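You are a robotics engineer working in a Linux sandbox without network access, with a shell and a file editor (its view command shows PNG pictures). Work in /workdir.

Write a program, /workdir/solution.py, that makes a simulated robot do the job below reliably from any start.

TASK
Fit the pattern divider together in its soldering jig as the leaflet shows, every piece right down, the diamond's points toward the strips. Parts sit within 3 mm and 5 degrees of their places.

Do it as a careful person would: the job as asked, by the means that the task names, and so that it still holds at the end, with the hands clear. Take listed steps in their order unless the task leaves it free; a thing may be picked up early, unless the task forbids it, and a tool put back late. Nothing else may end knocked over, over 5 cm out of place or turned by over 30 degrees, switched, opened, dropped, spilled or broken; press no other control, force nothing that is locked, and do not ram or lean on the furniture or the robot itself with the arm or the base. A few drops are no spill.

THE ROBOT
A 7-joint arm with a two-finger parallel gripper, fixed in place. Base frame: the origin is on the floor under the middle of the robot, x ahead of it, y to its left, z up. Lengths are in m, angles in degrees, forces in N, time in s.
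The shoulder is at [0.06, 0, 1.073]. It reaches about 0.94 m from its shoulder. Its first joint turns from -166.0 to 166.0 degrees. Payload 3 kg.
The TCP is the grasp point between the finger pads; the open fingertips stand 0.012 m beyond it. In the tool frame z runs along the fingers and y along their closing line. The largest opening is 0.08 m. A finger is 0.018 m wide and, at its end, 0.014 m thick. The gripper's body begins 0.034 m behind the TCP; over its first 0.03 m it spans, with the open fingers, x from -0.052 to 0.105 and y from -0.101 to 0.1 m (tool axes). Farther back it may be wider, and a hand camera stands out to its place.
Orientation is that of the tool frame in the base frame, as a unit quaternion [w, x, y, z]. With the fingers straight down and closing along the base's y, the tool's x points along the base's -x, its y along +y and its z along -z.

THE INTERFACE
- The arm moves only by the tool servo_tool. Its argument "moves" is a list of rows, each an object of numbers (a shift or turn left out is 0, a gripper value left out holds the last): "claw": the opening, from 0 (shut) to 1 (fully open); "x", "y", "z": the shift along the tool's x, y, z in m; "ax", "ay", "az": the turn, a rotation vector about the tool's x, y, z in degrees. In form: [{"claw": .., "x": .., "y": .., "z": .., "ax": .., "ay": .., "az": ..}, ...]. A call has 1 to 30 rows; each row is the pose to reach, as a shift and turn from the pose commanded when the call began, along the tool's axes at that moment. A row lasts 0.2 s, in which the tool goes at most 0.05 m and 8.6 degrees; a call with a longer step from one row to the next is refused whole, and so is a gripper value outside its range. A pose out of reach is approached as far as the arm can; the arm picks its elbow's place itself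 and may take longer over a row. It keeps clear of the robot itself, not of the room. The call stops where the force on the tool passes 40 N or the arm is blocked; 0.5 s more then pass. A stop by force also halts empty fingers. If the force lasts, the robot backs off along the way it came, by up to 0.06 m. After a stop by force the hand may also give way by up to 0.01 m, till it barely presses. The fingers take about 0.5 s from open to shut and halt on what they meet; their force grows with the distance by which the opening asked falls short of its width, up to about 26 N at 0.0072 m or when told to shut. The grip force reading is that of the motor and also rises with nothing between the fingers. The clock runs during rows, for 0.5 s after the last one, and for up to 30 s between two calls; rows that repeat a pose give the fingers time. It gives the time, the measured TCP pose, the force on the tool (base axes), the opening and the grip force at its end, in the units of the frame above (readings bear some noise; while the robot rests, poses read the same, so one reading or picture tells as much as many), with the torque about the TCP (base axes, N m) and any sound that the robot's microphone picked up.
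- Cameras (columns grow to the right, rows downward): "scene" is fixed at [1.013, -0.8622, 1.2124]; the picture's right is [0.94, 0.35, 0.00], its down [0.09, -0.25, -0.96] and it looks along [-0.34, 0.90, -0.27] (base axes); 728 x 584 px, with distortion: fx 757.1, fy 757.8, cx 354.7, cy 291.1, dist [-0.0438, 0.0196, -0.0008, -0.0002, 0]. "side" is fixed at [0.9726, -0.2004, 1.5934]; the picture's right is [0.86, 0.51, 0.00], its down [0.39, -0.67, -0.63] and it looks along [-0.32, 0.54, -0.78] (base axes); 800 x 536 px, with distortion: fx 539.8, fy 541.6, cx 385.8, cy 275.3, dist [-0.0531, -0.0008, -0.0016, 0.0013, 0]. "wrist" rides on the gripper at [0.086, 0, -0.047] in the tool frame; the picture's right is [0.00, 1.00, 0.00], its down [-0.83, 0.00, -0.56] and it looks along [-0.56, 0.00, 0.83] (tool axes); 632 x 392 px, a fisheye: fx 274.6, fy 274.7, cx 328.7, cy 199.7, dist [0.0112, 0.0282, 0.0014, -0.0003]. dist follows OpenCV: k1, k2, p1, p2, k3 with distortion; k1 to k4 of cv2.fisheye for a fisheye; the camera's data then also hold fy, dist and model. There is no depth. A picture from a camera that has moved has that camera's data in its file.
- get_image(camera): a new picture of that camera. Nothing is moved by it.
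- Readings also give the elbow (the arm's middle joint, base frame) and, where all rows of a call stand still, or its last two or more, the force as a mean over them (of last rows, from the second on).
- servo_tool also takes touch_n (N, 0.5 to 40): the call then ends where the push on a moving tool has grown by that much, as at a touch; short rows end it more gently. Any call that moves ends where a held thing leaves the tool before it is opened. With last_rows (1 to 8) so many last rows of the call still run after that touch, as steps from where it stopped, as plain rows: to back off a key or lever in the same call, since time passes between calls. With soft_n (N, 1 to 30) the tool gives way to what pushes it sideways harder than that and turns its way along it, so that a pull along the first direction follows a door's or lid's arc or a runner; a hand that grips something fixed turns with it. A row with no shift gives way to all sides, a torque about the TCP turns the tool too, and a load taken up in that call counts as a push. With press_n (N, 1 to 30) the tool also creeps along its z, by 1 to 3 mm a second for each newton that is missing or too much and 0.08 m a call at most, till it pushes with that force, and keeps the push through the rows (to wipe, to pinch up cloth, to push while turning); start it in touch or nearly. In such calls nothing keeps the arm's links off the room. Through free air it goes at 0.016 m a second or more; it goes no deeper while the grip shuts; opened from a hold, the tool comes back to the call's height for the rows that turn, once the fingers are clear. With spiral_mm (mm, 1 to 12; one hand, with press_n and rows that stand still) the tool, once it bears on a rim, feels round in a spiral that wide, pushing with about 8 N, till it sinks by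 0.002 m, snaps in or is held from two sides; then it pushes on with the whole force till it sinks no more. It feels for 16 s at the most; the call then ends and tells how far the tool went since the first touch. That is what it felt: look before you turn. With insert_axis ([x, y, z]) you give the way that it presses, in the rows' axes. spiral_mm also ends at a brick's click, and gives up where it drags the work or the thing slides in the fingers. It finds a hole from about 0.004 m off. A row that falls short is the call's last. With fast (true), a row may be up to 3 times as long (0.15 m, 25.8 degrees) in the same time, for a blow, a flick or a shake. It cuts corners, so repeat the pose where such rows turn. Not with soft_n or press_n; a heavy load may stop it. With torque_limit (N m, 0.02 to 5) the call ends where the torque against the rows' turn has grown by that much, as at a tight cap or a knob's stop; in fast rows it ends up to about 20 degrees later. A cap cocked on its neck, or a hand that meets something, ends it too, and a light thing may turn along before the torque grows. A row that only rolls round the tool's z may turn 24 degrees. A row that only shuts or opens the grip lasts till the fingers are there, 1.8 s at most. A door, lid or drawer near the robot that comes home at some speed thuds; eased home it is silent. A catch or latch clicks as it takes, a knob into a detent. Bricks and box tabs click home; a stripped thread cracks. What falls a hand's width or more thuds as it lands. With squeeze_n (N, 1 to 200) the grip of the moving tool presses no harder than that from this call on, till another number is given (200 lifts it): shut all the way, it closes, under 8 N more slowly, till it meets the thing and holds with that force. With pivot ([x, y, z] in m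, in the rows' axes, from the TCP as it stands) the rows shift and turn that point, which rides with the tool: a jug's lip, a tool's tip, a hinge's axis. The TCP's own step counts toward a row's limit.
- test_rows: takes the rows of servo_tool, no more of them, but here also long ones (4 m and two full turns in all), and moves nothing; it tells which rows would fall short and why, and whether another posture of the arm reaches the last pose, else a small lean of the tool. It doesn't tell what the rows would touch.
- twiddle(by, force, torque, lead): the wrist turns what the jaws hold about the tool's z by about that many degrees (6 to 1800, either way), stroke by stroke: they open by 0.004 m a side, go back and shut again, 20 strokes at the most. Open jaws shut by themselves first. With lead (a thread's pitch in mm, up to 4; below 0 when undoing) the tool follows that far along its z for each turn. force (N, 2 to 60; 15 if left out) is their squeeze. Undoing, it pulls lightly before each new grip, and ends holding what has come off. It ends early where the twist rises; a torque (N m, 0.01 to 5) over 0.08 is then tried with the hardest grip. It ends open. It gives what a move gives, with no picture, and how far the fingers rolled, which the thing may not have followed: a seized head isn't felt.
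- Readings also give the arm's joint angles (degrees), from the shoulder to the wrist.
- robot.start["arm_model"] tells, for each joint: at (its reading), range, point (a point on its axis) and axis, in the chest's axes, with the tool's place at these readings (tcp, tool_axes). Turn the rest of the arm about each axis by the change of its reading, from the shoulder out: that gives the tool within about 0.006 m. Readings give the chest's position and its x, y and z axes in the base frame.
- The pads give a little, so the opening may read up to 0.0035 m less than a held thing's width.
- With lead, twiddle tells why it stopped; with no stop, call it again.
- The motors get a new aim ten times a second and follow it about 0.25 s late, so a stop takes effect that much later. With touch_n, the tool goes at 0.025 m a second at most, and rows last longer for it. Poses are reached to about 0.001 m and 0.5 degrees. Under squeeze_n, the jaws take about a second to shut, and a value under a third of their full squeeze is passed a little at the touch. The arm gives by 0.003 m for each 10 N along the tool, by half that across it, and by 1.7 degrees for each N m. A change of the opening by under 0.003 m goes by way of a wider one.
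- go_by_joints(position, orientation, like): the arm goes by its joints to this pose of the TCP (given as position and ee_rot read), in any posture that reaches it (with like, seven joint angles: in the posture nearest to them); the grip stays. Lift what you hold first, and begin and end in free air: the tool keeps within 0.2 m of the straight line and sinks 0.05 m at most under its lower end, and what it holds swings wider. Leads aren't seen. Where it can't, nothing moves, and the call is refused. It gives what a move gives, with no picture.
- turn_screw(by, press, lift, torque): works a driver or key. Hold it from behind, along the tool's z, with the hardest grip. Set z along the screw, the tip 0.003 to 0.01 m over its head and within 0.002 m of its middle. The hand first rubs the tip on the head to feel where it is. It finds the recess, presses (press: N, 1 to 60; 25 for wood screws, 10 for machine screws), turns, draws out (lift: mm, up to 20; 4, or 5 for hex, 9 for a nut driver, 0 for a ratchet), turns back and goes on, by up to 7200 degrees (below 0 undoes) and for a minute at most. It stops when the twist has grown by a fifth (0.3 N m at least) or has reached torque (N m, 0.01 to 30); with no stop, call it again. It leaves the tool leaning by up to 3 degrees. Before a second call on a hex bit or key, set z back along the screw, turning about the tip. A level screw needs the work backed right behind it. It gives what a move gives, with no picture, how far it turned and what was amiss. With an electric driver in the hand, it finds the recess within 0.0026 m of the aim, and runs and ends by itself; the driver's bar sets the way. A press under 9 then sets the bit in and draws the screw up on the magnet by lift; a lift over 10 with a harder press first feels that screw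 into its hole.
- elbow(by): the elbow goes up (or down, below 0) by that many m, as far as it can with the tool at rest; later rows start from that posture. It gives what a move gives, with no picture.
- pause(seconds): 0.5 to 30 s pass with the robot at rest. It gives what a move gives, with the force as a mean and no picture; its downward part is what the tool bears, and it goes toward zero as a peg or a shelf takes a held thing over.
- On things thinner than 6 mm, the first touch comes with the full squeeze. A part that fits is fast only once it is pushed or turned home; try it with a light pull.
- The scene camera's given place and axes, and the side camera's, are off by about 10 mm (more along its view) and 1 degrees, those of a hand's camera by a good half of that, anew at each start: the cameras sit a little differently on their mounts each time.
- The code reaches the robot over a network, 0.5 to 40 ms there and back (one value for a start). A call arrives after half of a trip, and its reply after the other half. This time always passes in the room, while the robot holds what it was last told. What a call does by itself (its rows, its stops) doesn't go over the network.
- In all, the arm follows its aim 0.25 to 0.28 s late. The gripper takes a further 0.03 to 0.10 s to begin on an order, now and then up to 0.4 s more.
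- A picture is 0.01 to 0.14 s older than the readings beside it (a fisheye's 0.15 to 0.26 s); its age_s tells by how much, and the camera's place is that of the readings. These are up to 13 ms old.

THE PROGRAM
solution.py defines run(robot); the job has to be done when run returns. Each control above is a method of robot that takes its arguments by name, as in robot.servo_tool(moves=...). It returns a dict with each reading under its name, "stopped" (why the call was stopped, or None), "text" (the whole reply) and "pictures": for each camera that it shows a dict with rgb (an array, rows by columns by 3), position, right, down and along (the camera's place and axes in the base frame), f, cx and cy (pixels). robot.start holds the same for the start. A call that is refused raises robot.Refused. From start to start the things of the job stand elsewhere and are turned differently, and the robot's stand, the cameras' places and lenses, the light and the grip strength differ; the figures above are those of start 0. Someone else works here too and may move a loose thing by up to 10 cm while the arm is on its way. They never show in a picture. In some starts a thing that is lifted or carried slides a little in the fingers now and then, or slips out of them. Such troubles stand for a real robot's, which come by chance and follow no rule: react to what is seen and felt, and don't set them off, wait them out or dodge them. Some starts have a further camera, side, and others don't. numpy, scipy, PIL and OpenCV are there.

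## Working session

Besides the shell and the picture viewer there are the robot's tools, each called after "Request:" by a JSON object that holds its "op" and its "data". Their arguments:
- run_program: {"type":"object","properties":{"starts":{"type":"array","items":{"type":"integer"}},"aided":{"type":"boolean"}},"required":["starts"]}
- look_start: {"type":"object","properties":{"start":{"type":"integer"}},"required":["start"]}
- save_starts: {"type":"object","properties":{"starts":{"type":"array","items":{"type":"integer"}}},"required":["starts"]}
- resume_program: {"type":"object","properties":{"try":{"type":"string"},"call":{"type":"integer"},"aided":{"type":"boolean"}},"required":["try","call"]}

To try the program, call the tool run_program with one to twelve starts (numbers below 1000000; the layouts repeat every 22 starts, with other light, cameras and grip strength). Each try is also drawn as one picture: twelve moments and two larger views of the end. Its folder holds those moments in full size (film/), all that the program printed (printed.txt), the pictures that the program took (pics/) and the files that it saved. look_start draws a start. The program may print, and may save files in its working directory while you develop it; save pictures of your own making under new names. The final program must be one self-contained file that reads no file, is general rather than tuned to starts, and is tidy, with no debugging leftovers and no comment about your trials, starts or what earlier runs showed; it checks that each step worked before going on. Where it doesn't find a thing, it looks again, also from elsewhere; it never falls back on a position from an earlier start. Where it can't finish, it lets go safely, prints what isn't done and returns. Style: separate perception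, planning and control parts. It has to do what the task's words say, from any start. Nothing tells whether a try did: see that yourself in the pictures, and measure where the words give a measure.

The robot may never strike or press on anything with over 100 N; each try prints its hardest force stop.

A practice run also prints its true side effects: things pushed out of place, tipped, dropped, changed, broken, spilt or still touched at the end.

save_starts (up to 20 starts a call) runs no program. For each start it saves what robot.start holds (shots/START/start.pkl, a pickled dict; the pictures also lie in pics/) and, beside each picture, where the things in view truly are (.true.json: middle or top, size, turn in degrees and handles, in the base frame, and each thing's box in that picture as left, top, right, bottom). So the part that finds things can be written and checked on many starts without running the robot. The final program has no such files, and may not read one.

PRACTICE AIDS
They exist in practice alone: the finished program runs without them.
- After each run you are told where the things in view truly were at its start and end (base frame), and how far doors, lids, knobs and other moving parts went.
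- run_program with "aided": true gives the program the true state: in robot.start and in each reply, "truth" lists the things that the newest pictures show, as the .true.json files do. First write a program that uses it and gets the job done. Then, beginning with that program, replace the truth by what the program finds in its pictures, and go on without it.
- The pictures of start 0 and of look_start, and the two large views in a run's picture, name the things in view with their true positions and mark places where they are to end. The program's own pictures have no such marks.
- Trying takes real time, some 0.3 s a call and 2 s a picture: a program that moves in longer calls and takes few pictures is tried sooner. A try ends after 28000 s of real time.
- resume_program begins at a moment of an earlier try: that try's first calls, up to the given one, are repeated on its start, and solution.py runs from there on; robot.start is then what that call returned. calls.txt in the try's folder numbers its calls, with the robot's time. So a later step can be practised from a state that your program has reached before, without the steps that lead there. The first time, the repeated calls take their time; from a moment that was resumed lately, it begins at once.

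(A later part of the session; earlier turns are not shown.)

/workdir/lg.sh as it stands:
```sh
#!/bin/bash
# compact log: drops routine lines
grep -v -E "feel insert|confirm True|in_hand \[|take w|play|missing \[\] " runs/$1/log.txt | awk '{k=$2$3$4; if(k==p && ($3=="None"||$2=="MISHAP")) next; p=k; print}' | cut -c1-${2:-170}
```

```bash
cd /workdir && ./lg.sh 031_start48 200 | cut -c1-220 | head -150
```

```text
36 update [756.1 123.6 759.4] missing ['long strip', 'ring'] 15.7s
36 survey q 0.65 jig [638.1 368.9 749. ] 133.5 bias [-0.2  1.6  0. ] mount [ -3.5   0.2 -11.8  -0.6  -0.1  -0.3] clutter 21 860.5 35s
36 next_plan seat long strip [423.9 520.9 762. ] tilt 0 cost 0.8 hold [0. 0. 6.] lean 0 roll 0 j7 -80 0.4s
54 next_plan seat long strip [453.2 550.4 762. ] tilt 3 cost 1.2 hold [0. 0. 6.] lean 0 roll 0 j7 -81 0.2s
73 next_plan seat long strip [483.  580.2 762. ] tilt 2 cost 1.0 hold [0. 0. 6.] lean 0 roll 0 j7 -81 0.2s
92 next_plan seat long strip [512.8 610.  762. ] tilt 1 cost 1.0 hold [0. 0. 6.] lean 0 roll 0 j7 -82 0.1s
125 next_plan seat cross strip [753.1 278.2 762.1] tilt 2 cost 1.5 hold [ 0.  0. 13.] lean 0 roll 0 j7 -24 0.8s
133 INJECT cross strip 2 8 [713. 314. 842.]
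135 MISHAP in seat the cross strip is not in the fingers [629.1 388.3 840.4]
147 update [629.1 388.3 840.4] missing ['cross strip'] 4.1s
159 adopt cross strip [728.5 299.  760.7] tilt 27 0.97 0.90 0.99
159 next_plan seat cross strip [782.9 247.7 762. ] tilt 0 cost 1.2 hold [ 0.  0. 13.] lean 0 roll 0 j7 -26 3.7s
176 next_plan seat cross strip [811.5 218.2 763.5] tilt 3 cost 3.3 hold [ 0.  0. 13.] lean 0 roll 4 j7 -29 3.2s
184 INJECT cross strip 2 9 [770. 257. 807.]
186 MISHAP in seat the cross strip is not in the fingers [684.2 332.4 843.3]
198 adopt cross strip [782.6 246.9 761.5] tilt 88 1.15 1.08 1.00
198 next_plan seat cross strip [843.2 187.9 760.2] tilt 4 cost 3.0 hold [-10.   0.  13.] lean 0 roll 0 j7 -31 3.7s
207 INJECT cross strip 7 11 [694. 308. 843.]
209 MISHAP in seat the cross strip is not in the fingers [614.  380.3 844. ]
221 update [614.  380.3 844. ] missing ['cross strip'] 3.3s
234 update [843.2 187.9 760.2] missing ['cross strip'] 2.6s
246 update [638.1 368.9 749. ] missing ['cross strip'] 3.4s
258 adopt cross strip [727.9 300.8 758. ] tilt 131 1.17 0.97 0.99
258 next_plan erect cross strip [782.8 247.1 761.3] tilt 89 cost 21.0 hold [ 0. -7.  0.] lean 90 roll 0 j7 -25 5.2s
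270 feel set_down 3 T [-1.5 -0.3  9.1] [-0.1 -0.4 -0.1] [-3. -2. -2.]
272 feel erect 5 - [ 1.   0.6 -0.1] [ 0.8  0.6 -0.2] [-3.  2. -2.]
274 feel erect 3 T [ 0.5 -0.5  3.5] [0.4 0.2 1.2] [0. 2. 1.]
276 feel erect 5 T [-1.9 -1.8  0.9] [ 0.  -0.5 -0.7] [1. 1. 1.]
277    erect grip 9.0 -> 9.0 [-0.6 -0.8  0.1]
279    erect grip 0 -> 1.3 [-0.7  0.2  0.7]
282 MISHAP in seat the cross strip is not in the fingers [517.9 448.7 840.5]
294 adopt cross strip [438.9 509.2 761.5] tilt 91 1.22 1.20 1.00
294 next_plan erect cross strip [438.9 509.2 761.5] tilt 91 cost 20.9 hold [0. 7. 0.] lean 90 roll 0 j7 -100 5.5s
305 feel set_down 3 T [-0.   0.8  0.1] [-1.3 -0.1  0.2] [-3. -1. -2.]
307 feel erect 5 - [-0.5 -0.3  0.1] [-0.6  0.6 -0.7] [-3. -2. -2.]
309 feel erect 3 T [-0.2 -0.5  3.6] [-0.1 -0.1  1.4] [ 3.  4. -1.]
311 feel erect 5 - [0.5 0.2 1.3] [-0.6  0.3  1.5] [-4.  2. -2.]
312    erect grip 9.0 -> 9.2 [-0.3 -0.2 -0.1]
314    erect grip 0 -> 1.5 [-0.3 -0.3  0.3]
324 next_plan stroke cross strip [726.8 302.6 767.9] tilt 23 by [ 17.  -44.9   0. ] lean 10 11.9s
328 feel drag 3 T [ 0.3  1.1 13.4] [0.7 0.8 0.4] [-1. -2. -2.]
344 confirm False cross strip [728.  300.8 756.8] 0.74 0.43 0.99 956 
344 update [743.8 257.7 767.9] missing ['cross strip'] 3.6s
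356 update [638.1 368.9 749. ] missing ['cross strip'] 3.5s
369 adopt cross strip [730.4 297.7 760.1] tilt 24 1.07 0.96 1.00
369 update [772.6 158.1 749. ] missing ['cross strip'] 1.7s
381 update [503.6 579.6 749. ] missing ['cross strip'] 3.0s
394 update [864.   14.8 749. ] missing ['cross strip'] 1.7s
407 update [412.2 722.9 749. ] missing ['cross strip'] 2.7s
420 update [503.2 282.8 749. ] missing ['cross strip'] 4.0s
433 update [637.7  72.1 749. ] missing ['cross strip'] 3.2s
445 update [368.7 493.6 749. ] missing ['cross strip'] 3.4s
458 update [729.1 -71.2 749. ] missing ['cross strip'] 2.0s
471 update [277.3 636.9 749. ] missing ['cross strip'] 2.3s
471 next_plan park ring [577.1 183.7 762.1] tilt 0 cost 0.1 hold [ 0.  0. 15.] lean 0 roll 0 j7 -26 7.5s
483 feel set_down 3 T [ 0.   0.9 11.6] [-0.8  0.3  0. ] [ 1. -3.  5.]
497 adopt ring [740.6  92.4 762.2] tilt 1 1.01 1.02 0.44
497 update [741.1  91.9 762. ] missing ['cross strip'] 3.7s
509 update [638.1 368.9 749. ] missing ['cross strip'] 4.2s
521 update [772.6 158.1 749. ] missing ['cross strip'] 3.4s
533 update [503.6 579.6 749. ] missing ['cross strip'] 2.7s
546 adopt cross strip [ 853.4 -197.1  752.5] tilt 4 0.92 0.75 0.53
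546 next_plan seat cross strip [ 853.4 -197.1  752.5] tilt 4 cost 3.1 hold [0. 0. 8.] lean 16 roll 0 j7 33 0.2s
549 confirm False cross strip [ 853.4 -197.1  752.5] 0.52 0.80 0.65 683 
549 MISHAP in approach the cross strip is no longer where it was [ 853.4 -197.1  752.5]
561 update [ 853.4 -197.1  752.5] missing ['cross strip'] 2.1s
574 update [ 853.4 -197.1  752.5] missing ['cross strip'] 2.4s
587 update [638.1 368.9 749. ] missing ['cross strip'] 3.0s
600 update [772.6 158.1 749. ] missing ['cross strip'] 1.4s
612 update [503.6 579.6 749. ] missing ['cross strip'] 1.8s
625 update [864.   14.8 749. ] missing ['cross strip'] 1.4s
638 update [412.2 722.9 749. ] missing ['cross strip'] 1.6s
650 update [503.2 282.8 749. ] missing ['cross strip'] 2.4s
663 update [637.7  72.1 749. ] missing ['cross strip'] 2.5s
675 update [368.7 493.6 749. ] missing ['cross strip'] 2.0s
688 update [729.1 -71.2 749. ] missing ['cross strip'] 2.0s
701 update [277.3 636.9 749. ] missing ['cross strip'] 1.9s
701 next_plan None cross strip
713 update [728.9 298.9 759.9] missing ['cross strip'] 2.3s
726 update [ 853.4 -197.1  752.5] missing ['cross strip'] 1.5s
739 adopt cross strip [730.6 405.6 782.6] tilt 36 0.93 0.75 0.54
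739 next_plan None cross strip
765 confirm False cross strip [727.  405.7 780.8] 0.69 0.21 0.69 870 
765 update [728.9 299.8 759.2] missing ['cross strip'] 2.4s
777 update [ 853.4 -197.1  752.5] missing ['cross strip'] 1.3s
790 update [638.1 368.9 749. ] missing ['cross strip'] 2.6s
802 update [772.6 158.1 749. ] missing ['cross strip'] 1.8s
814 update [503.6 579.6 749. ] missing ['cross strip'] 2.2s
827 update [864.   14.8 749. ] missing ['cross strip'] 1.2s
840 update [412.2 722.9 749. ] missing ['cross strip'] 1.5s
853 update [503.2 282.8 749. ] missing ['cross strip'] 2.4s
865 update [637.7  72.1 749. ] missing ['cross strip'] 2.2s
877 update [368.7 493.6 749. ] missing ['cross strip'] 1.6s
890 update [729.1 -71.2 749. ] missing ['cross strip'] 1.8s
903 update [277.3 636.9 749. ] missing ['cross strip'] 1.2s
916 update [638.1 368.9 749. ] missing ['cross strip'] 2.4s
928 update [638.1 368.9 749. ] missing ['cross strip'] 3.5s
941 update [772.6 158.1 749. ] missing ['cross strip'] 2.2s
953 update [503.6 579.6 749. ] missing ['cross strip'] 2.0s
966 adopt cross strip [822.4  46.2 757.7] tilt 19 0.88 0.77 0.47
966 next_plan seat cross strip [822.4  46.2 757.7] tilt 19 cost 6.6 hold [-10.   0.  13.] lean 0 roll -4 j7 -39 0.4s
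970 confirm False cross strip [822.4  46.2 757.7] 0.59 1.13 0.23 650 
970 MISHAP in approach the cross strip is no longer where it was [822.4  46.2 757.7]
983 update [822.4  46.2 757.7] missing ['cross strip'] 1.3s
995 update [822.4  46.2 757.7] missing ['cross strip'] 1.9s
1007 update [638.1 368.9 749. ] missing ['cross strip'] 2.7s
1020 update [772.6 158.1 749. ] missing ['cross strip'] 1.5s
1032 update [503.6 579.6 749. ] missing ['cross strip'] 1.9s
1045 update [864.   14.8 749. ] missing ['cross strip'] 1.4s
1058 update [412.2 722.9 749. ] missing ['cross strip'] 1.4s
1071 update [503.2 282.8 749. ] missing ['cross strip'] 2.6s
1084 update [637.7  72.1 749. ] missing ['cross strip'] 1.9s
1096 update [368.7 493.6 749. ] missing ['cross strip'] 1.6s
1109 update [729.1 -71.2 749. ] missing ['cross strip'] 1.6s
1122 update [277.3 636.9 749. ] missing ['cross strip'] 1.9s
1122 next_plan stroke cross strip [729.5 298.4 763.2] tilt 32 by [-98.9 -93.4   0. ] lean 10 0.5s
1126 feel drag 3 T [ 1.1 -1.2  9.1] [ 1.3 -1.7  1.1] [-2. -1.  0.]
1143 adopt cross strip [682.2 244.9 757.6] tilt 54 1.02 1.01 1.00
1143 update [630.6 205.1 763.2] missing ['cross strip'] 3.0s
1155 move_jig [636.3 370.1 749. ] 132.98579942331057
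1155 update [638.1 368.9 749. ] missing ['cross strip'] 3.2s
1167 update [772.6 158.1 749. ] missing ['cross strip'] 1.9s
1179 update [503.6 579.6 749. ] missing ['cross strip'] 2.0s
1192 adopt cross strip [ 862.  -205.9  752. ] tilt 4 0.96 0.76 0.52
1192 next_plan seat cross strip [ 862.  -205.9  752. ] tilt 4 cost 4.4 hold [-10.   0.   8.] lean 16 roll 0 j7 33 0.2s
1195 confirm False cross strip [ 862.  -205.9  752. ] 0.55 0.81 0.65 658 
1195 MISHAP in approach the cross strip is no longer where it was [ 862.  -205.9  752. ]
1207 update [ 862.  -205.9  752. ] missing ['cross strip'] 1.2s
1220 update [ 862.  -205.9  752. ] missing ['cross strip'] 2.3s
1233 adopt cross strip [741.6 393.3 786.5] tilt 40 0.96 0.85 0.49
1233 next_plan stroke cross strip [741.6 393.3 786.5] tilt 40 by [-20.9  24.2   0. ] lean 0 0.3s
1236 feel drag 3 - [ 1.2  1.  -1.3] [-0.2  0.1 -1.1] [-2.  0. -1.]
1237 MISHAP in drag the cross strip is not felt where it was seen [741.6 393.3 786.5]
1250 confirm False cross strip [741.6 393.3 786.5] 0.34 0.24 0.62 2086 
1250 update [741.6 393.3 786.5] missing ['cross strip'] 2.5s
1262 update [741.6 393.3 786.5] missing ['cross strip'] 3.4s
1274 update [636.3 370.1 749. ] missing ['cross strip'] 4.4s
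1287 update [771.4 159.8 749. ] missing ['cross strip'] 1.6s
1299 update [501.2 580.5 749. ] missing ['cross strip'] 2.4s
1312 update [863.2  16.8 749. ] missing ['cross strip'] 1.6s
1325 update [409.3 723.5 749. ] missing ['cross strip'] 2.1s
1338 update [501.6 283.7 749. ] missing ['cross strip'] 2.8s
1351 update [636.7  73.3 749. ] missing ['cross strip'] 2.4s
1363 update [366.5 494.  749. ] missing ['cross strip'] 1.8s
1376 update [728.6 -69.7 749. ] missing ['cross strip'] 2.2s
1389 update [274.7 637.1 749. ] missing ['cross strip'] 1.5s
1389 next_plan stroke cross strip [682.3 244.9 757.7] tilt 54 by [-52.7 -49.1   0. ] lean 0 0.2s
1392 feel drag 3 T [1.5 0.2 1.2] [-0.3 -1.   1. ] [-4.  1.  2.]
1408 adopt cross strip [675.3 239.9 756.5] tilt 62 1.03 1.08 1.00
1408 update [629.7 195.8 757.7] missing ['cross strip'] 2.2s
```

```bash
cd /workdir && for d in runs/021_* runs/025_* runs/026_*; do [ -f $d/log.txt ] && echo "$d: $(grep MISHAP $d/log.txt | sed -e 's/.*MISHAP in //' -e 's/\[.*//' | sort | uniq -c | tr -s ' ' | tr '\n' ';')"; done; cat lg.sh; cat xd.py
```

```text
runs/021_start14: 
runs/021_start15: 
runs/021_start17: 
runs/021_start18: 
runs/021_start19:  2 seat the ring is not in the fingers ;
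runs/021_start20:  1 approach the ring is no longer where it was ; 1 seat the cross strip is not in the fingers ;
runs/021_start21: 
runs/025_start22: 
runs/025_start23:  1 approach the diamond is no longer where it was ;
runs/025_start24: 
runs/025_start25: 
runs/025_start26:  1 approach the handle is no longer where it was ;
runs/025_start27:  3 seat the long strip is not in the fingers ; 3 set_down the long strip is not in the fingers ;
runs/025_start28: 
runs/025_start29:  1 seat the cross strip is not in the fingers ; 2 seat the long strip is not in the fingers ;
runs/025_start30: 
runs/025_start31: 
runs/025_start32: 
runs/025_start33: 
runs/026_start27:  1 seat the handle is not in the fingers ; 2 seat the ring is not in the fingers ;
runs/026_start29: 
runs/026_start34: 
runs/026_start35:  2 seat the long strip is not in the fingers ;
runs/026_start36: 
runs/026_start37: 
runs/026_start38: 
runs/026_start39:  1 seat the ring is not in the fingers ;
#!/bin/bash
# compact log: drops routine lines
grep -v -E "feel insert|confirm True|in_hand \[|take w|play|missing \[\] " runs/$1/log.txt | awk '{k=$2$3$4; if(k==p && ($3=="None"||$2=="MISHAP")) next; p=k; print}' | cut -c1-${2:-170}

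# ---- development harness ----
import pickle,time,traceback
np.set_printoptions(suppress=True,linewidth=200,precision=1)
class Stream:
    def __init__(s,f,tag): s.f,s.tag,s.n=f,tag,0
    def __len__(s): return s.n
    def append(s,x): s.n+=1; pickle.dump((s.tag,x),s.f); s.f.flush()
class Spy:
    def __init__(s,r): s.r=r; s.start=r.start; s.Refused=r.Refused; s.label=''; s.f=open('log.txt','w'); f=open('log.stream','wb'); s.log,s.snaps,s.other=Stream(f,0),Stream(f,1),Stream(f,2); s.other.append(('start',{k:v for k,v in r.start.items() if k!='pictures'}))
    def __getattr__(s,n):
        def call(**k):
            o=getattr(s.r,n)(**k); s.log.append((s.label,n,k,o)); return o
        return call
    def say(s,*a): print(len(s.log),*a,file=s.f,flush=True)
def instrument(spy):
    def wrapm(cls,name,after=None,label=False):
        f=getattr(cls,name)
        def g(self,*a,**k):
            old=spy.label
            if label: spy.label=name
            t=time.process_time()
            try: r=f(self,*a,**k)
            except Mishap as e:
                if not getattr(e,'told',0): spy.say('MISHAP in',name,e,e.place*1000); e.told=1
                raise
            finally: spy.label=old
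            if after:
                o=after(self,r,time.process_time()-t,*a,**k)
                if o is not None: spy.say(name,*o)
            return r
        setattr(cls,name,g)
    mm=lambda p:np.round(np.asarray(p)*1000,1)
    def pl(self,r,t,shape):
        if r is None: return ('None',shape.name)
        if isinstance(r,Stroke): return ('stroke',r.part.shape.name,mm(r.part.place),'tilt %.0f'%tilt(r.part.pose),'by',mm((r.end-r.start)[:3,3]),'lean %.0f'%tilt(r.start@DOWN),'%.1fs'%t)
        g=r.grasp; return (r.purpose,r.part.shape.name,mm(r.part.place),'tilt %.0f'%tilt(r.part.pose),'cost %.1f'%r.cost,'hold',mm(g.hold[:3,3]),'lean %.0f roll %.0f'%(tilt(g.hold@DOWN),g.roll),'j7 %.0f'%self.reach.roll(r.pick),'%.1fs'%t)
    wrapm(Planner,'next_plan',pl)
    cv=World.convincing
    def conv(self,fit,*a):
        self.lastfit=fit; return cv(self,fit,*a)
    World.convincing=conv
    def cf(self,r,t,part,views):
        f=self.lastfit; seat=self.seat_under(part)
        if r and len(views)>1 and f.score>.8*self.quality and (seat is None or self.is_home(part)): return None
        return (r,part.shape.name,mm(part.place),'%.2f %.2f %.2f %.0f'%(f.score/self.quality,f.detail/self.quality,f.colour,f.seen),'' if seat is None else np.array(misfit(part.shape,part.pose,seat))*(1000,1000,1,1))
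    wrapm(World,'confirm',cf)
    ad=World.adopt
    def adopt(self,fits,views):
        n=len(self.parts); ad(self,fits,views)
        if self.first_views is not views and len(self.clutter) and getattr(self,'begun',0):
            for p in self.parts[n:]:
                f=[f for f in fits if f.pose is p.pose][0]; spy.say('adopt',p.shape.name,mm(p.place),'tilt %.0f'%tilt(p.pose),'%.2f %.2f %.2f'%(f.score/self.quality,f.detail/self.quality,f.colour))
    World.adopt=adopt
    lk=Arm.look
    def look(self):
        v=lk(self); v.i=len(spy.log); spy.mount=self.mount; return v
    Arm.look=look
    def snap(w,what,**k):
        spy.snaps.append(dict(what=what,call=len(spy.log),jig=w.jig,racks={k.name:v for k,v in w.racks.items()},parts=[(p.shape.name,p.pose,[v.i for v in p.views],p.presses,p.misses) for p in w.parts],clutter=w.clutter,quality=w.quality,first=[v.i for v in w.first_views],error=spy.mount.error,grey=spy.mount.grey,**k))
    up=World.update
    def update(self,views,middle,half=.2):
        snap(self,'update',views=[v.i for v in views],middle=middle,half=half); return up(self,views,middle,half)
    World.update=update
    npl=Planner.next_plan
    def next_plan(self,shape):
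        snap(self.world,'plan',shape=shape.name); return npl(self,shape)
    Planner.next_plan=next_plan
    def upd(self,r,t,views,middle,half=.2):
        return (mm(middle),'missing',[s.name for s in self.missing()],'%.1fs'%t)
    wrapm(World,'update',upd)
    wrapm(World,'in_hand',lambda s,r,t,sh,held,v:(None,) if r is None else (difference(held,r)*np.repeat((1000,57.3),3),))
    wrapm(World,'play',lambda s,r,t,*a:(mm(r),) if r.any() else None)
    wrapm(World,'follow_jig',lambda s,r,t,*a:None if r else (r,))
    wrapm(World,'jig_in_place',lambda s,r,t,*a:None if r else (r,))
    wrapm(Planner,'steering',lambda s,r,t,p,seat:(r is not None,np.array(misfit(p.shape,p.pose,seat))*(1000,1000,1,1)))
    wrapm(World,'move_jig',lambda s,r,t,p:(mm(p[:3,3]),heading(p[:3,0])))
    def fe(self,r,t,goal,force,stride=0):
        if spy.label in('insert','press_home','erect','feel_underside','set_down','drag') and (r or force>2) and stride not in(5*MM,4*MM) or (r and spy.label): return (spy.label,force,'T' if r else '-',mm(self.place-goal[:3,3]),np.array(self.reply['ft_force']),np.array(self.reply['moment'])*100)
    wrapm(Arm,'feel',fe)
    for n in 'approach take inspect insert feel_underside seat set_down park erect press_home look_from let_go drag'.split():
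        wrapm(Hands,n,(lambda s,r,t,p:('w',mm(s.arm.opening))) if n=='take' else None,True)
    def sv(self,r,t):
        w=self.world; w.begun=1; spy.other.append(('bias',self.arm.bias))
        return ('q %.2f'%w.quality,'jig',mm(w.jig[:3,3]),'%.1f'%heading(w.jig[:3,0]),'bias',mm(self.arm.bias),'mount',difference(np.eye(4),self.arm.mount.error)*np.repeat((1000,57.3),3),'clutter',len(w.clutter),mm(w.clutter[:,2].max(initial=0)),'%.0fs'%t)
    wrapm(Job,'survey',sv)
_run=run
def run(robot):
    spy=Spy(robot); instrument(spy)
    try: _run(spy)
    except Exception: spy.say(traceback.format_exc()); raise
```

```bash
cd /workdir && cat src/d2_find.py && cat src/d1_fit.py
```

```text
def ring_kernel(inner, outer, cell, sector=None):
    """Averaging weights over a ring, or over one sixth of it."""
    y, x = np.mgrid[-1:1:complex(2 * int(outer / cell) + 1), -1:1:complex(2 * int(outer / cell) + 1)] * outer
    kernel = (np.hypot(x, y) >= inner) & (np.hypot(x, y) <= outer)
    if sector is not None:
        kernel &= np.abs(wrap(np.degrees(np.arctan2(y, x)) - 60 * sector)) <= 30
    return kernel.astype(np.float32) / kernel.sum()


def dark_squares(views, grid):
    """Points of a level grid, the likeliest first, where a dark jig may lie on lighter ground."""
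    cell = grid[0, 1, 0] - grid[0, 0, 0]
    votes = np.zeros(grid.shape[:2])
    for view in views:
        tones, seen = view.read(view.tone(), grid)
        light, seen = tones[..., 0], seen.astype(np.float32)

        def mean(values, kernel):
            share = cv2.filter2D(seen, -1, kernel, borderType=cv2.BORDER_CONSTANT)
            total = cv2.filter2D(values * seen, -1, kernel, borderType=cv2.BORDER_CONSTANT)
            return np.where(share > 0.3, total / np.maximum(share, 0.3), np.nan)

        disc = ring_kernel(0, 0.08, cell)
        inner = mean(light, disc)
        spread = np.sqrt(np.maximum(mean(light ** 2, disc) - inner ** 2, 0))
        around = np.min([mean(light, ring_kernel(0.135, 0.17, cell, k)) for k in range(6)], axis=0)
        votes += np.fmax(around - inner - spread, 0)
    peaks = (votes == ndimage.maximum_filter(votes, int(0.2 / cell))) & (votes > 0.05)
    return grid[peaks][np.argsort(-votes[peaks])]


def floor_level(marks, place):
    """The place at the height of the marks around it, if there are enough of them."""
    heights = marks[np.linalg.norm((marks - place)[:, :2], axis=1) < 0.08, 2]
    return np.r_[place[:2], np.median(heights) if len(heights) > 5 else place[2]]


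def find_jig(views, floor, others=None, slack=LEVEL):
    """Fit the jig to the darkest square outline near a point of its floor."""
    cell = 4 * MM
    grid = plan_grid(floor, 0.28, cell, floor[2])
    tones, seen = map(np.array, zip(*[view.read(view.tone(), grid) for view in views]))
    light = np.ma.median(np.ma.array(tones[..., 0], mask=~seen), axis=0)
    light = np.ma.filled(light - np.ma.median(light), 0).astype(np.float32)
    angles, contrasts = range(0, 90, 4), []
    for angle in angles:
        extent = np.abs(apply(turn("z", -angle), plan_grid((0, 0), 0.18, cell, 0))).max(-1)
        inner, outer = (extent > 0.08) & (extent < 0.102), (extent > 0.106) & (extent < 0.122)
        contrasts.append(cv2.filter2D(light, -1, outer / outer.sum() - inner / inner.sum()))
    contrasts = np.where(np.linalg.norm(grid - floor, axis=2) < 0.14, contrasts, -np.inf)
    best, row, column = np.unravel_index(contrasts.argmax(), contrasts.shape)
    pose = shift(*grid[row, column] - JIG_FLOOR * UP) @ turn("z", angles[best])
    fits = [fit_edges(JIG, raised(pose, rise * MM) @ turn("z", quarter), views, others, slack, (12, 6, 3), thin=2)
            for quarter in (0, 90) for rise in ((0, -12, 12) if slack is LEVEL else (0,))]
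    pose = max(fits, key=lambda fit: fit.score).pose
    fits += [fit_edges(JIG, pose @ shift(x * MM), views, others, slack, (6, 3), thin=2) for x in (-9, -4, 4, 9)]
    return max(fits, key=lambda fit: fit.score)


def balance_colours(views, jig):
    """Take the empty jig's floor as grey."""
    floor = apply(jig, plan_grid((0, 0), 0.07, 5 * MM, JIG_FLOOR))
    hues = np.concatenate([values[seen] for values, seen in (v.read(v.hues(), floor) for v in views)])
    views[0].mount.grey = views[0].mount.grey + np.median(hues, axis=0)


def nearest_views(views, point, count=4):
    """The views that show a point from nearest by."""
    showing = [view for view in views if view.read(view.usable(), point[None])[1][0]]
    return sorted(showing, key=lambda view: np.linalg.norm(view.eye - point))[:count]


def colour_votes(views, colour, points):
    """How well the views agree that the points have a colour."""
    values, seen = map(np.array, zip(*[view.read_colour(colour, points) for view in views]))
    return np.sum(values * seen, axis=0) / np.maximum(seen.sum(0), min(2, len(views)))


def colour_match(shape, pose, views, others):
    """How much of a shape's visible surface shows its colours."""
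    shares = []
    for colour, points in shape.patches.items():
        points, values = apply(pose, points), [0.0]
        for view in views:
            found, seen = view.read_colour(colour, points)
            values.extend(found[seen & ~others.hide(points, view.eye)])
        shares.append(np.mean(values))
    return np.mean(shares)


def colour_spots(views, colour, ground, half_size):
    """Where lumps of a colour lie on or just above the ground, the plainest first."""
    grids = np.array([plan_grid(ground, half_size, 4 * MM, ground[2] + z * MM) for z in range(2, 96, 8)])
    mass = ndimage.gaussian_filter(np.maximum(colour_votes(views, colour, grids) - 0.3, 0) ** 2, (1, 4, 4))
    peaks = (mass == ndimage.maximum_filter(mass, (25, 9, 9))) & (mass > 0.008)
    return grids[peaks][np.argsort(-mass[peaks])][:14]


def attitudes(shape):
    """Orientations near one of which a tube or the handle stands or lies."""
    if shape is HANDLE:
        return [turn("z", yaw) @ turn("y", pitch) @ turn("x", roll) for yaw in range(0, 180, 10)
                for pitch in (0, -12, 12) for roll in (0, -25, 25, -60, 60, -HANDLE_REST, HANDLE_REST)]
    leans = [(0, 0)] + [(way, 28) for way in range(0, 360, 60)] + [(way, 60) for way in range(0, 360, 45)]
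    leans += [(way, 90) for way in range(0, 180, 30)]
    spins = (0,) if shape is RING else (0, 30, 60)
    return [turn("z", way) @ turn("y", lean) @ turn("z", spin) for way, lean in leans for spin in spins]


def colour_guesses(shape, spot, views):
    """Poses around a spot in which the shape covers its colours in the pictures, the best first."""
    cell, steps = (4 * MM, 7) if shape is HANDLE else (2.5 * MM, 6)
    anchor = shape.patches[shape.colour].mean(0)
    half = int(np.linalg.norm(shape.skin - anchor, axis=1).max() / cell) + steps + 1
    size = 2 * half + 1
    volume = spot + (np.moveaxis(np.indices((size,) * 3), 0, -1) - half) * cell
    votes = {colour: colour_votes(views, colour, volume).ravel() for colour in shape.patches}
    moves = np.array(list(itertools.product(range(-steps, steps + 1), repeat=3)))
    strides, guesses = np.array([size * size, size, 1]), []
    for attitude in attitudes(shape):
        pose = attitude @ shift(*-anchor)
        cells = {colour: np.round(apply(pose, points) / cell + half).astype(int) @ strides
                 for colour, points in shape.patches.items()}
        match = np.mean([votes[c][cells[c][:, None] + moves @ strides].mean(0) for c in cells], axis=0)
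        guesses.append((match.max(), shift(*(spot + moves[match.argmax()] * cell)) @ pose))
    guesses.sort(key=lambda guess: -guess[0])
    return [pose for match, pose in guesses if match > max(0.3, 0.7 * guesses[0][0])]


def coloured_parts(shapes, views, ground, half_size, others):
    """Fits of the shapes to the lumps of their colour."""
    found = []
    for spot in colour_spots(views, shapes[0].colour, ground, half_size):
        near, boxes = nearest_views(views, spot), others.near(spot[None], 0.15)
        for shape in shapes:
            rough = [fit_edges(shape, pose, near[:3], boxes, reaches=(12, 7, 4), thin=3)
                     for pose in colour_guesses(shape, spot, near)[:12 if shape is HANDLE else None]]
            for fit in sorted(rough, key=lambda fit: -fit.score)[:3]:
                found.append(fit_edges(shape, fit.pose, near, boxes, reaches=(7, 4, 3)))
    return found


def without_edges(view, things):
    """A copy of the view that ignores the edges of known things, given as (shape, pose)."""
    other = copy.copy(view)
    other.blind = np.zeros(view.rgb.shape[:2], np.uint8)
    for shape, pose in things:
        pixels, normals = visible_edges(shape.edges, pose, view, Boxes())[1:3]
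        dashes = pixels[:, None] + np.array([[-2.5], [2.5]]) * normals[:, None, ::-1] * (1, -1)
        cv2.polylines(other.blind, np.round(dashes).astype(np.int32), False, 1, 2)
    return other


def edge_support(views, points, tangents):
    """How well the views show edges through the points and along the tangents, from 0 to 1."""
    total, count = 0.0, 0
    for view in views:
        slopes, seen = view.read(view.slopes(), points)
        x, y = np.moveaxis(unit(view.project(points + tangents * MM)[0] - view.project(points)[0]), -1, 0)
        along = np.maximum(slopes[..., 0] * x * x + 2 * slopes[..., 1] * x * y + slopes[..., 2] * y * y, 0)
        across = np.maximum(slopes[..., 0] + slopes[..., 2] - 5 * along, 0)
        total, count = total + seen * across / (across + 0.05 ** 2), count + seen
    return total / np.maximum(count, 2)


def straight_edges(view, grid):
    """The straight edges that a view shows on a level grid, as the sight lines of their ends."""
    tones, seen = view.read(view.tone(), grid)
    detector, ends = cv2.createLineSegmentDetector(quant=1.5), [np.zeros((0, 2, 2))]
    for picture in (70 * (tones[..., 0] - 2.5), 200 * (tones[..., 0] - tones[..., 2]) + 30):
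        lines = detector.detect(np.clip(picture, 0, 255).astype(np.uint8))[0]
        ends += [] if lines is None else [lines.reshape(-1, 2, 2)]
    ends = np.concatenate(ends)
    ends = ends[sample(seen.astype(np.float32), np.linspace(ends[:, 0], ends[:, 1], 9)).mean(0) > 0.45]
    points = sample(grid.astype(np.float32), ends)
    return unit(points[np.linalg.norm(points[:, 0] - points[:, 1], axis=1) > 22 * MM] - view.eye)


def long_lines(views, ground, half_size, count=80):
    """Long straight edges in space, not far above the ground: (middle, direction) of each."""
    grid = plan_grid(ground, half_size, 0.9 * MM, ground[2] + 0.015)
    edges, middles, ways = [(view.eye, straight_edges(view, grid)) for view in views], [], []
    for (eye, rays), (other_eye, other_rays) in itertools.combinations(edges, 2):
        planes, other_planes = (unit(np.cross(r[:, 0], r[:, 1])) for r in (rays, other_rays))
        crossing = np.cross(planes[:, None], other_planes)
        i, j = np.nonzero((np.linalg.norm(crossing, axis=2) > 0.2) & (np.abs(unit(crossing)[..., 2]) < 0.35))
        way, spans = unit(crossing[i, j]), []
        for start, sights, through, plane in ((eye, rays[i], other_eye, other_planes[j]),
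                                              (other_eye, other_rays[j], eye, planes[i])):
            depths = (plane @ (through - start))[:, None] / np.einsum("nki,ni->nk", sights, plane)
            spans.append(start + sights * depths[..., None])
        places = np.sort(np.einsum("snki,ni->snk", np.array(spans), way), axis=2)
        heights = spans[0][..., 2] - ground[2]
        good = (places[..., 1].min(0) - places[..., 0].max(0) > 0.015) & np.all(np.abs(heights - 0.03) < 0.045, 1)
        middles.extend(spans[0][good].mean(1))
        ways.extend(way[good])
    if not middles:
        return []
    middles, ways = np.array(middles), np.array(ways)
    steps = np.arange(-30, 31) * 5 * MM
    support = edge_support(views, middles[:, None] + steps[:, None] * ways[:, None], ways[:, None])
    means = ndimage.uniform_filter1d(support, 33, axis=1)[:, 16:-16]
    middles, lines = middles + ways * steps[16 + means.argmax(1), None], []
    for k in np.argsort(-means.max(1)):
        ends = middles[k] + np.outer((-0.07, 0.07), ways[k])
        if len(lines) == count or means[k].max() < 0.3:
            break
        if all(np.linalg.norm(np.cross(ends - middle, way), axis=1).max() > 3.5 * MM for middle, way in lines):
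            lines.append((middles[k], ways[k]))
    return lines


def strip_guesses(shape, line, views):
    """Poses of a strip with one long edge on a line, as (support of its other edges, pose), the best first."""
    (middle, way), half = line, shape.skin[:, 0].max()
    level = frame(np.c_[way, unit(np.cross(UP, way)), unit(np.cross(way, np.cross(UP, way)))], middle)
    poses = np.array([level @ turn("x", roll) @ shift(z=PART_HEIGHT / 2) for roll in range(0, 360, 6)])
    far_edge = np.c_[np.linspace(-0.07, 0.07, 15), np.zeros(15), np.full(15, PART_HEIGHT / 2)]
    widthways = edge_support(views, np.array([apply(pose, far_edge) for pose in poses]), way).mean(1)
    slides = np.arange(-30, 31, 1.5) * MM
    ends = np.array([(side * half, 0, z * MM) for side in (-1, 1) for z in (-8, -3, 3, 8)])
    guesses = []
    for k in signal.argrelmax(widthways, order=3, mode="wrap")[0]:
        points = apply(poses[k], ends) + slides[:, None, None] * way
        lengthways = edge_support(views, points, poses[k][:3, 2]).mean(1)
        guesses.append((widthways[k] * lengthways.max(), poses[k] @ shift(slides[lengthways.argmax()])))
    return sorted(guesses, key=lambda guess: -guess[0])


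def strip_parts(shape, views, ground, half_size, things, earlier=()):
    """Fits of a strip to those long edges that belong to no known thing and that earlier views lack."""
    views, earlier = nearest_views(views, ground, 5), nearest_views(earlier, ground, 5)
    fresh = [without_edges(view, things) for view in views]
    others = Boxes.union(other.boxes.placed(pose) for other, pose in things)
    guesses = []
    for middle, way in long_lines(fresh, ground, half_size):
        points = middle + np.outer(np.linspace(-0.07, 0.07, 29), way)
        if earlier and edge_support(earlier, points, way).mean() > 0.8 * edge_support(views, points, way).mean():
            continue
        for support, pose in strip_guesses(shape, (middle, way), views)[:2]:
            colour = colour_votes(views, shape.colour, apply(pose, shape.patches[shape.colour])).mean()
            skin = apply(pose, shape.skin)
            free = others.distance(skin, 0.01) > -4 * MM and skin[:, 2].min() > ground[2] - 0.016
            if free and (earlier or abs(pose[2, 2]) > 0.93):
                guesses.append((support * colour, pose))
    return [fit_edges(shape, pose @ turn("x", flip), fresh, others, reaches=(5, 3))
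            for _, pose in sorted(guesses, key=lambda guess: -guess[0])[:16] for flip in (0, 180)]


def find_rack(strip, views, ground, others):
    """The rack in which a fitted strip stands with its three fellows, and their mean merit."""
    shape, found = strip.shape, []
    foot = shift(*strip.pose[:2, 3], ground[2]) @ turn("z", heading(strip.pose[:3, 0]))
    views = nearest_views(views, foot[:3, 3], 6)
    for slot in RACK_SLOTS:
        rack = foot @ shift(y=-slot * MM)
        standing = [shape.boxes.placed(pose) for pose in rack_slots(rack)]
        rails = fit_edges(RACK, rack, views, Boxes.union([others, *standing]), FLAT, (5, 3))
        fits = [fit_edges(shape, pose, views, Boxes.union([others, RACK.boxes.placed(rails.pose),
                                                           *standing[:k], *standing[k + 1:]]), SLOTTED, (5, 3))
                for k, pose in enumerate(rack_slots(rails.pose))]
        found.append((np.mean([fit.merit for fit in fits]), rails.pose))
    return max(found, key=lambda pair: pair[0])


# How far a fit may stray from its first pose: shifts (m), then turns (rad), in the part's axes.
FREE = np.array([1.0, 1.0, 1.0, 10.0, 10.0, 10.0])
LEVEL = np.array([1.0, 1.0, 1.0, 1e-5, 1e-5, 10.0])
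SLIDING = np.array([1.0, 1.0, 1e-5, 1e-5, 1e-5, 10.0])
FLAT = np.array([0.003, 0.003, 1e-5, 1e-5, 1e-5, 0.02])
SLOTTED = np.array([0.002, 0.0007, 0.0001, 0.05, 0.001, 0.005])
STANDING = np.array([0.002, 0.002, 0.0001, 0.001, 0.001, 0.3])
PINCHED = np.array([0.003, 0.0005, 0.005, 0.005, 0.05, 0.005])
NEAR = np.array([0.001, 0.001, 0.001, 0.05, 0.03, 0.03])


@dataclass
class Fit:
    shape: Shape
    pose: np.ndarray
    score: float = 0.0      # the share of the visible edges that the pictures confirm
    detail: float = 0.0     # the same for those edges that do not run along the shape's x axis
    colour: float = 0.0     # the share of the visible surface that has the shape's colours
    seen: float = 0.0       # the length of the visible edges, in pixels
    witnesses: int = 0      # the number of views that show a fair part of the shape

    @property
    def merit(self):
        return self.score * self.detail * min(self.colour, 0.6) * self.seen / (self.seen + 50)


def visible_edges(edges, pose, view, blockers):
    """The edge samples that show in a view: indices, pixels, pixel normals, slopes and weights.

    A slope tells how many pixels the sample moves along its normal for a step of the part.
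    """
    points = apply(pose, edges[:, 0])
    facing = np.einsum("nij,nj->ni", edges[:, 2:], unit(apply(invert(pose), view.eye) - edges[:, 0]))
    outline = facing[:, 0] * facing[:, 1] < 0
    crease = (facing.min(1) > 0) & (np.sum(edges[:, 2] * edges[:, 3], 1) < 0.8)
    pixels, inside = view.project(points)
    index = np.flatnonzero((outline | crease) & inside)
    index = index[~blockers.hide(points[index], view.eye)]
    pixels = pixels[index]
    moved = view.project(points[index, None] + 0.1 * MM * pose[:3, :3].T)[0]
    flow = (moved - pixels[:, None]) / (0.1 * MM)
    along = np.einsum("ni,nij->nj", edges[index, 1], flow)
    normals = unit(along)[:, ::-1] * (1, -1)
    slopes = np.einsum("nij,nj->ni", flow, normals)
    weights = np.minimum(np.linalg.norm(along, axis=1) * 2.5 * MM, 5) * np.where(outline[index], 1.0, 0.5)
    return index, pixels, normals, np.c_[slopes, np.cross(edges[index, 0], slopes)], weights


def edge_peaks(view, pixels, normals, reach, count=4):
    """Offsets and strengths (0 to 1) of the picture's edges across each sample."""
    offsets = np.arange(-reach - 1, reach + 1.1, 0.5)
    spots = pixels[:, None] + offsets[:, None] * normals[:, None]
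    side = 1.2 * normals[:, None, ::-1] * (1, -1)
    tones = sum(sample(view.tone(), spots + k * side) for k in (-1, 0, 1)) / 3
    steep = np.linalg.norm(np.exp(tones[:, 2:]) - np.exp(tones[:, :-2]), axis=2)
    before, here, after = steep[:, :-2], steep[:, 1:-1], steep[:, 2:]
    peak = (here >= before) & (here > after)
    places = offsets[2:-2] + peak * 0.25 * (before - after) / np.minimum(before - 2 * here + after, -1e-6)
    contrast = np.sum((tones[:, 3:-1] - tones[:, 1:-3]) ** 2, axis=2)
    strengths = peak * contrast / (contrast + 0.06 ** 2)
    best = np.argsort(-strengths, axis=1)[:, :count]
    return np.take_along_axis(places, best, 1), np.take_along_axis(strengths, best, 1)


def fit_edges(shape, pose, views, others=None, slack=FREE, reaches=(8, 3), thin=1):
    """Move a shape from its supposed pose until its edges lie on those of the pictures."""
    prior, edges, others = pose, shape.edges[::thin], others or Boxes()
    if shape is RING:
        slack = np.r_[slack[:5], 1e-5]
    for reach in reaches:
        rows = []
        for view in views:
            blockers = Boxes.union([shape.boxes.placed(pose), view.hand(), others])
            index, pixels, normals, slopes, weights = visible_edges(edges, pose, view, blockers)
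            if len(pixels):
                rows.append((index, slopes, weights * thin, *edge_peaks(view, pixels, normals, reach)))
        if not rows:
            return Fit(shape, pose)
        index, slopes, weights, places, strengths = map(np.concatenate, zip(*rows))
        strayed, step = difference(np.eye(4), invert(prior) @ pose), np.zeros(6)
        damping = np.repeat((1 / 0.02, 1 / 0.5), 3) ** 2
        for spread in np.geomspace(reach / 2.2, max(reach / 6, 0.6), 10):
            claims = strengths * np.exp(-0.5 * ((places - (slopes @ step)[:, None]) / spread) ** 2)
            claims *= (weights / (claims.sum(1) + 0.15) / (30 * spread ** 2))[:, None]
            normal = slopes.T * claims.sum(1) @ slopes + np.diag(slack ** -2.0 + damping)
            step = np.linalg.solve(normal, slopes.T @ np.sum(claims * places, 1) - strayed / slack ** 2)
        pose = pose @ nudge(np.eye(4), step)
    hits = np.max(strengths * np.exp(-0.5 * ((places - (slopes @ step)[:, None]) / 0.8) ** 2), axis=1)
    crosswise = weights * (np.abs(edges[index, 1, 0]) < 0.9)
    colour = colour_match(shape, pose, views, others) if thin == 1 else 0.0
    return Fit(shape, pose, hits @ weights / weights.sum(), hits @ crosswise / max(crosswise.sum(), 1), colour,
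               weights.sum(), sum(row[2].sum() > 60 for row in rows))
```

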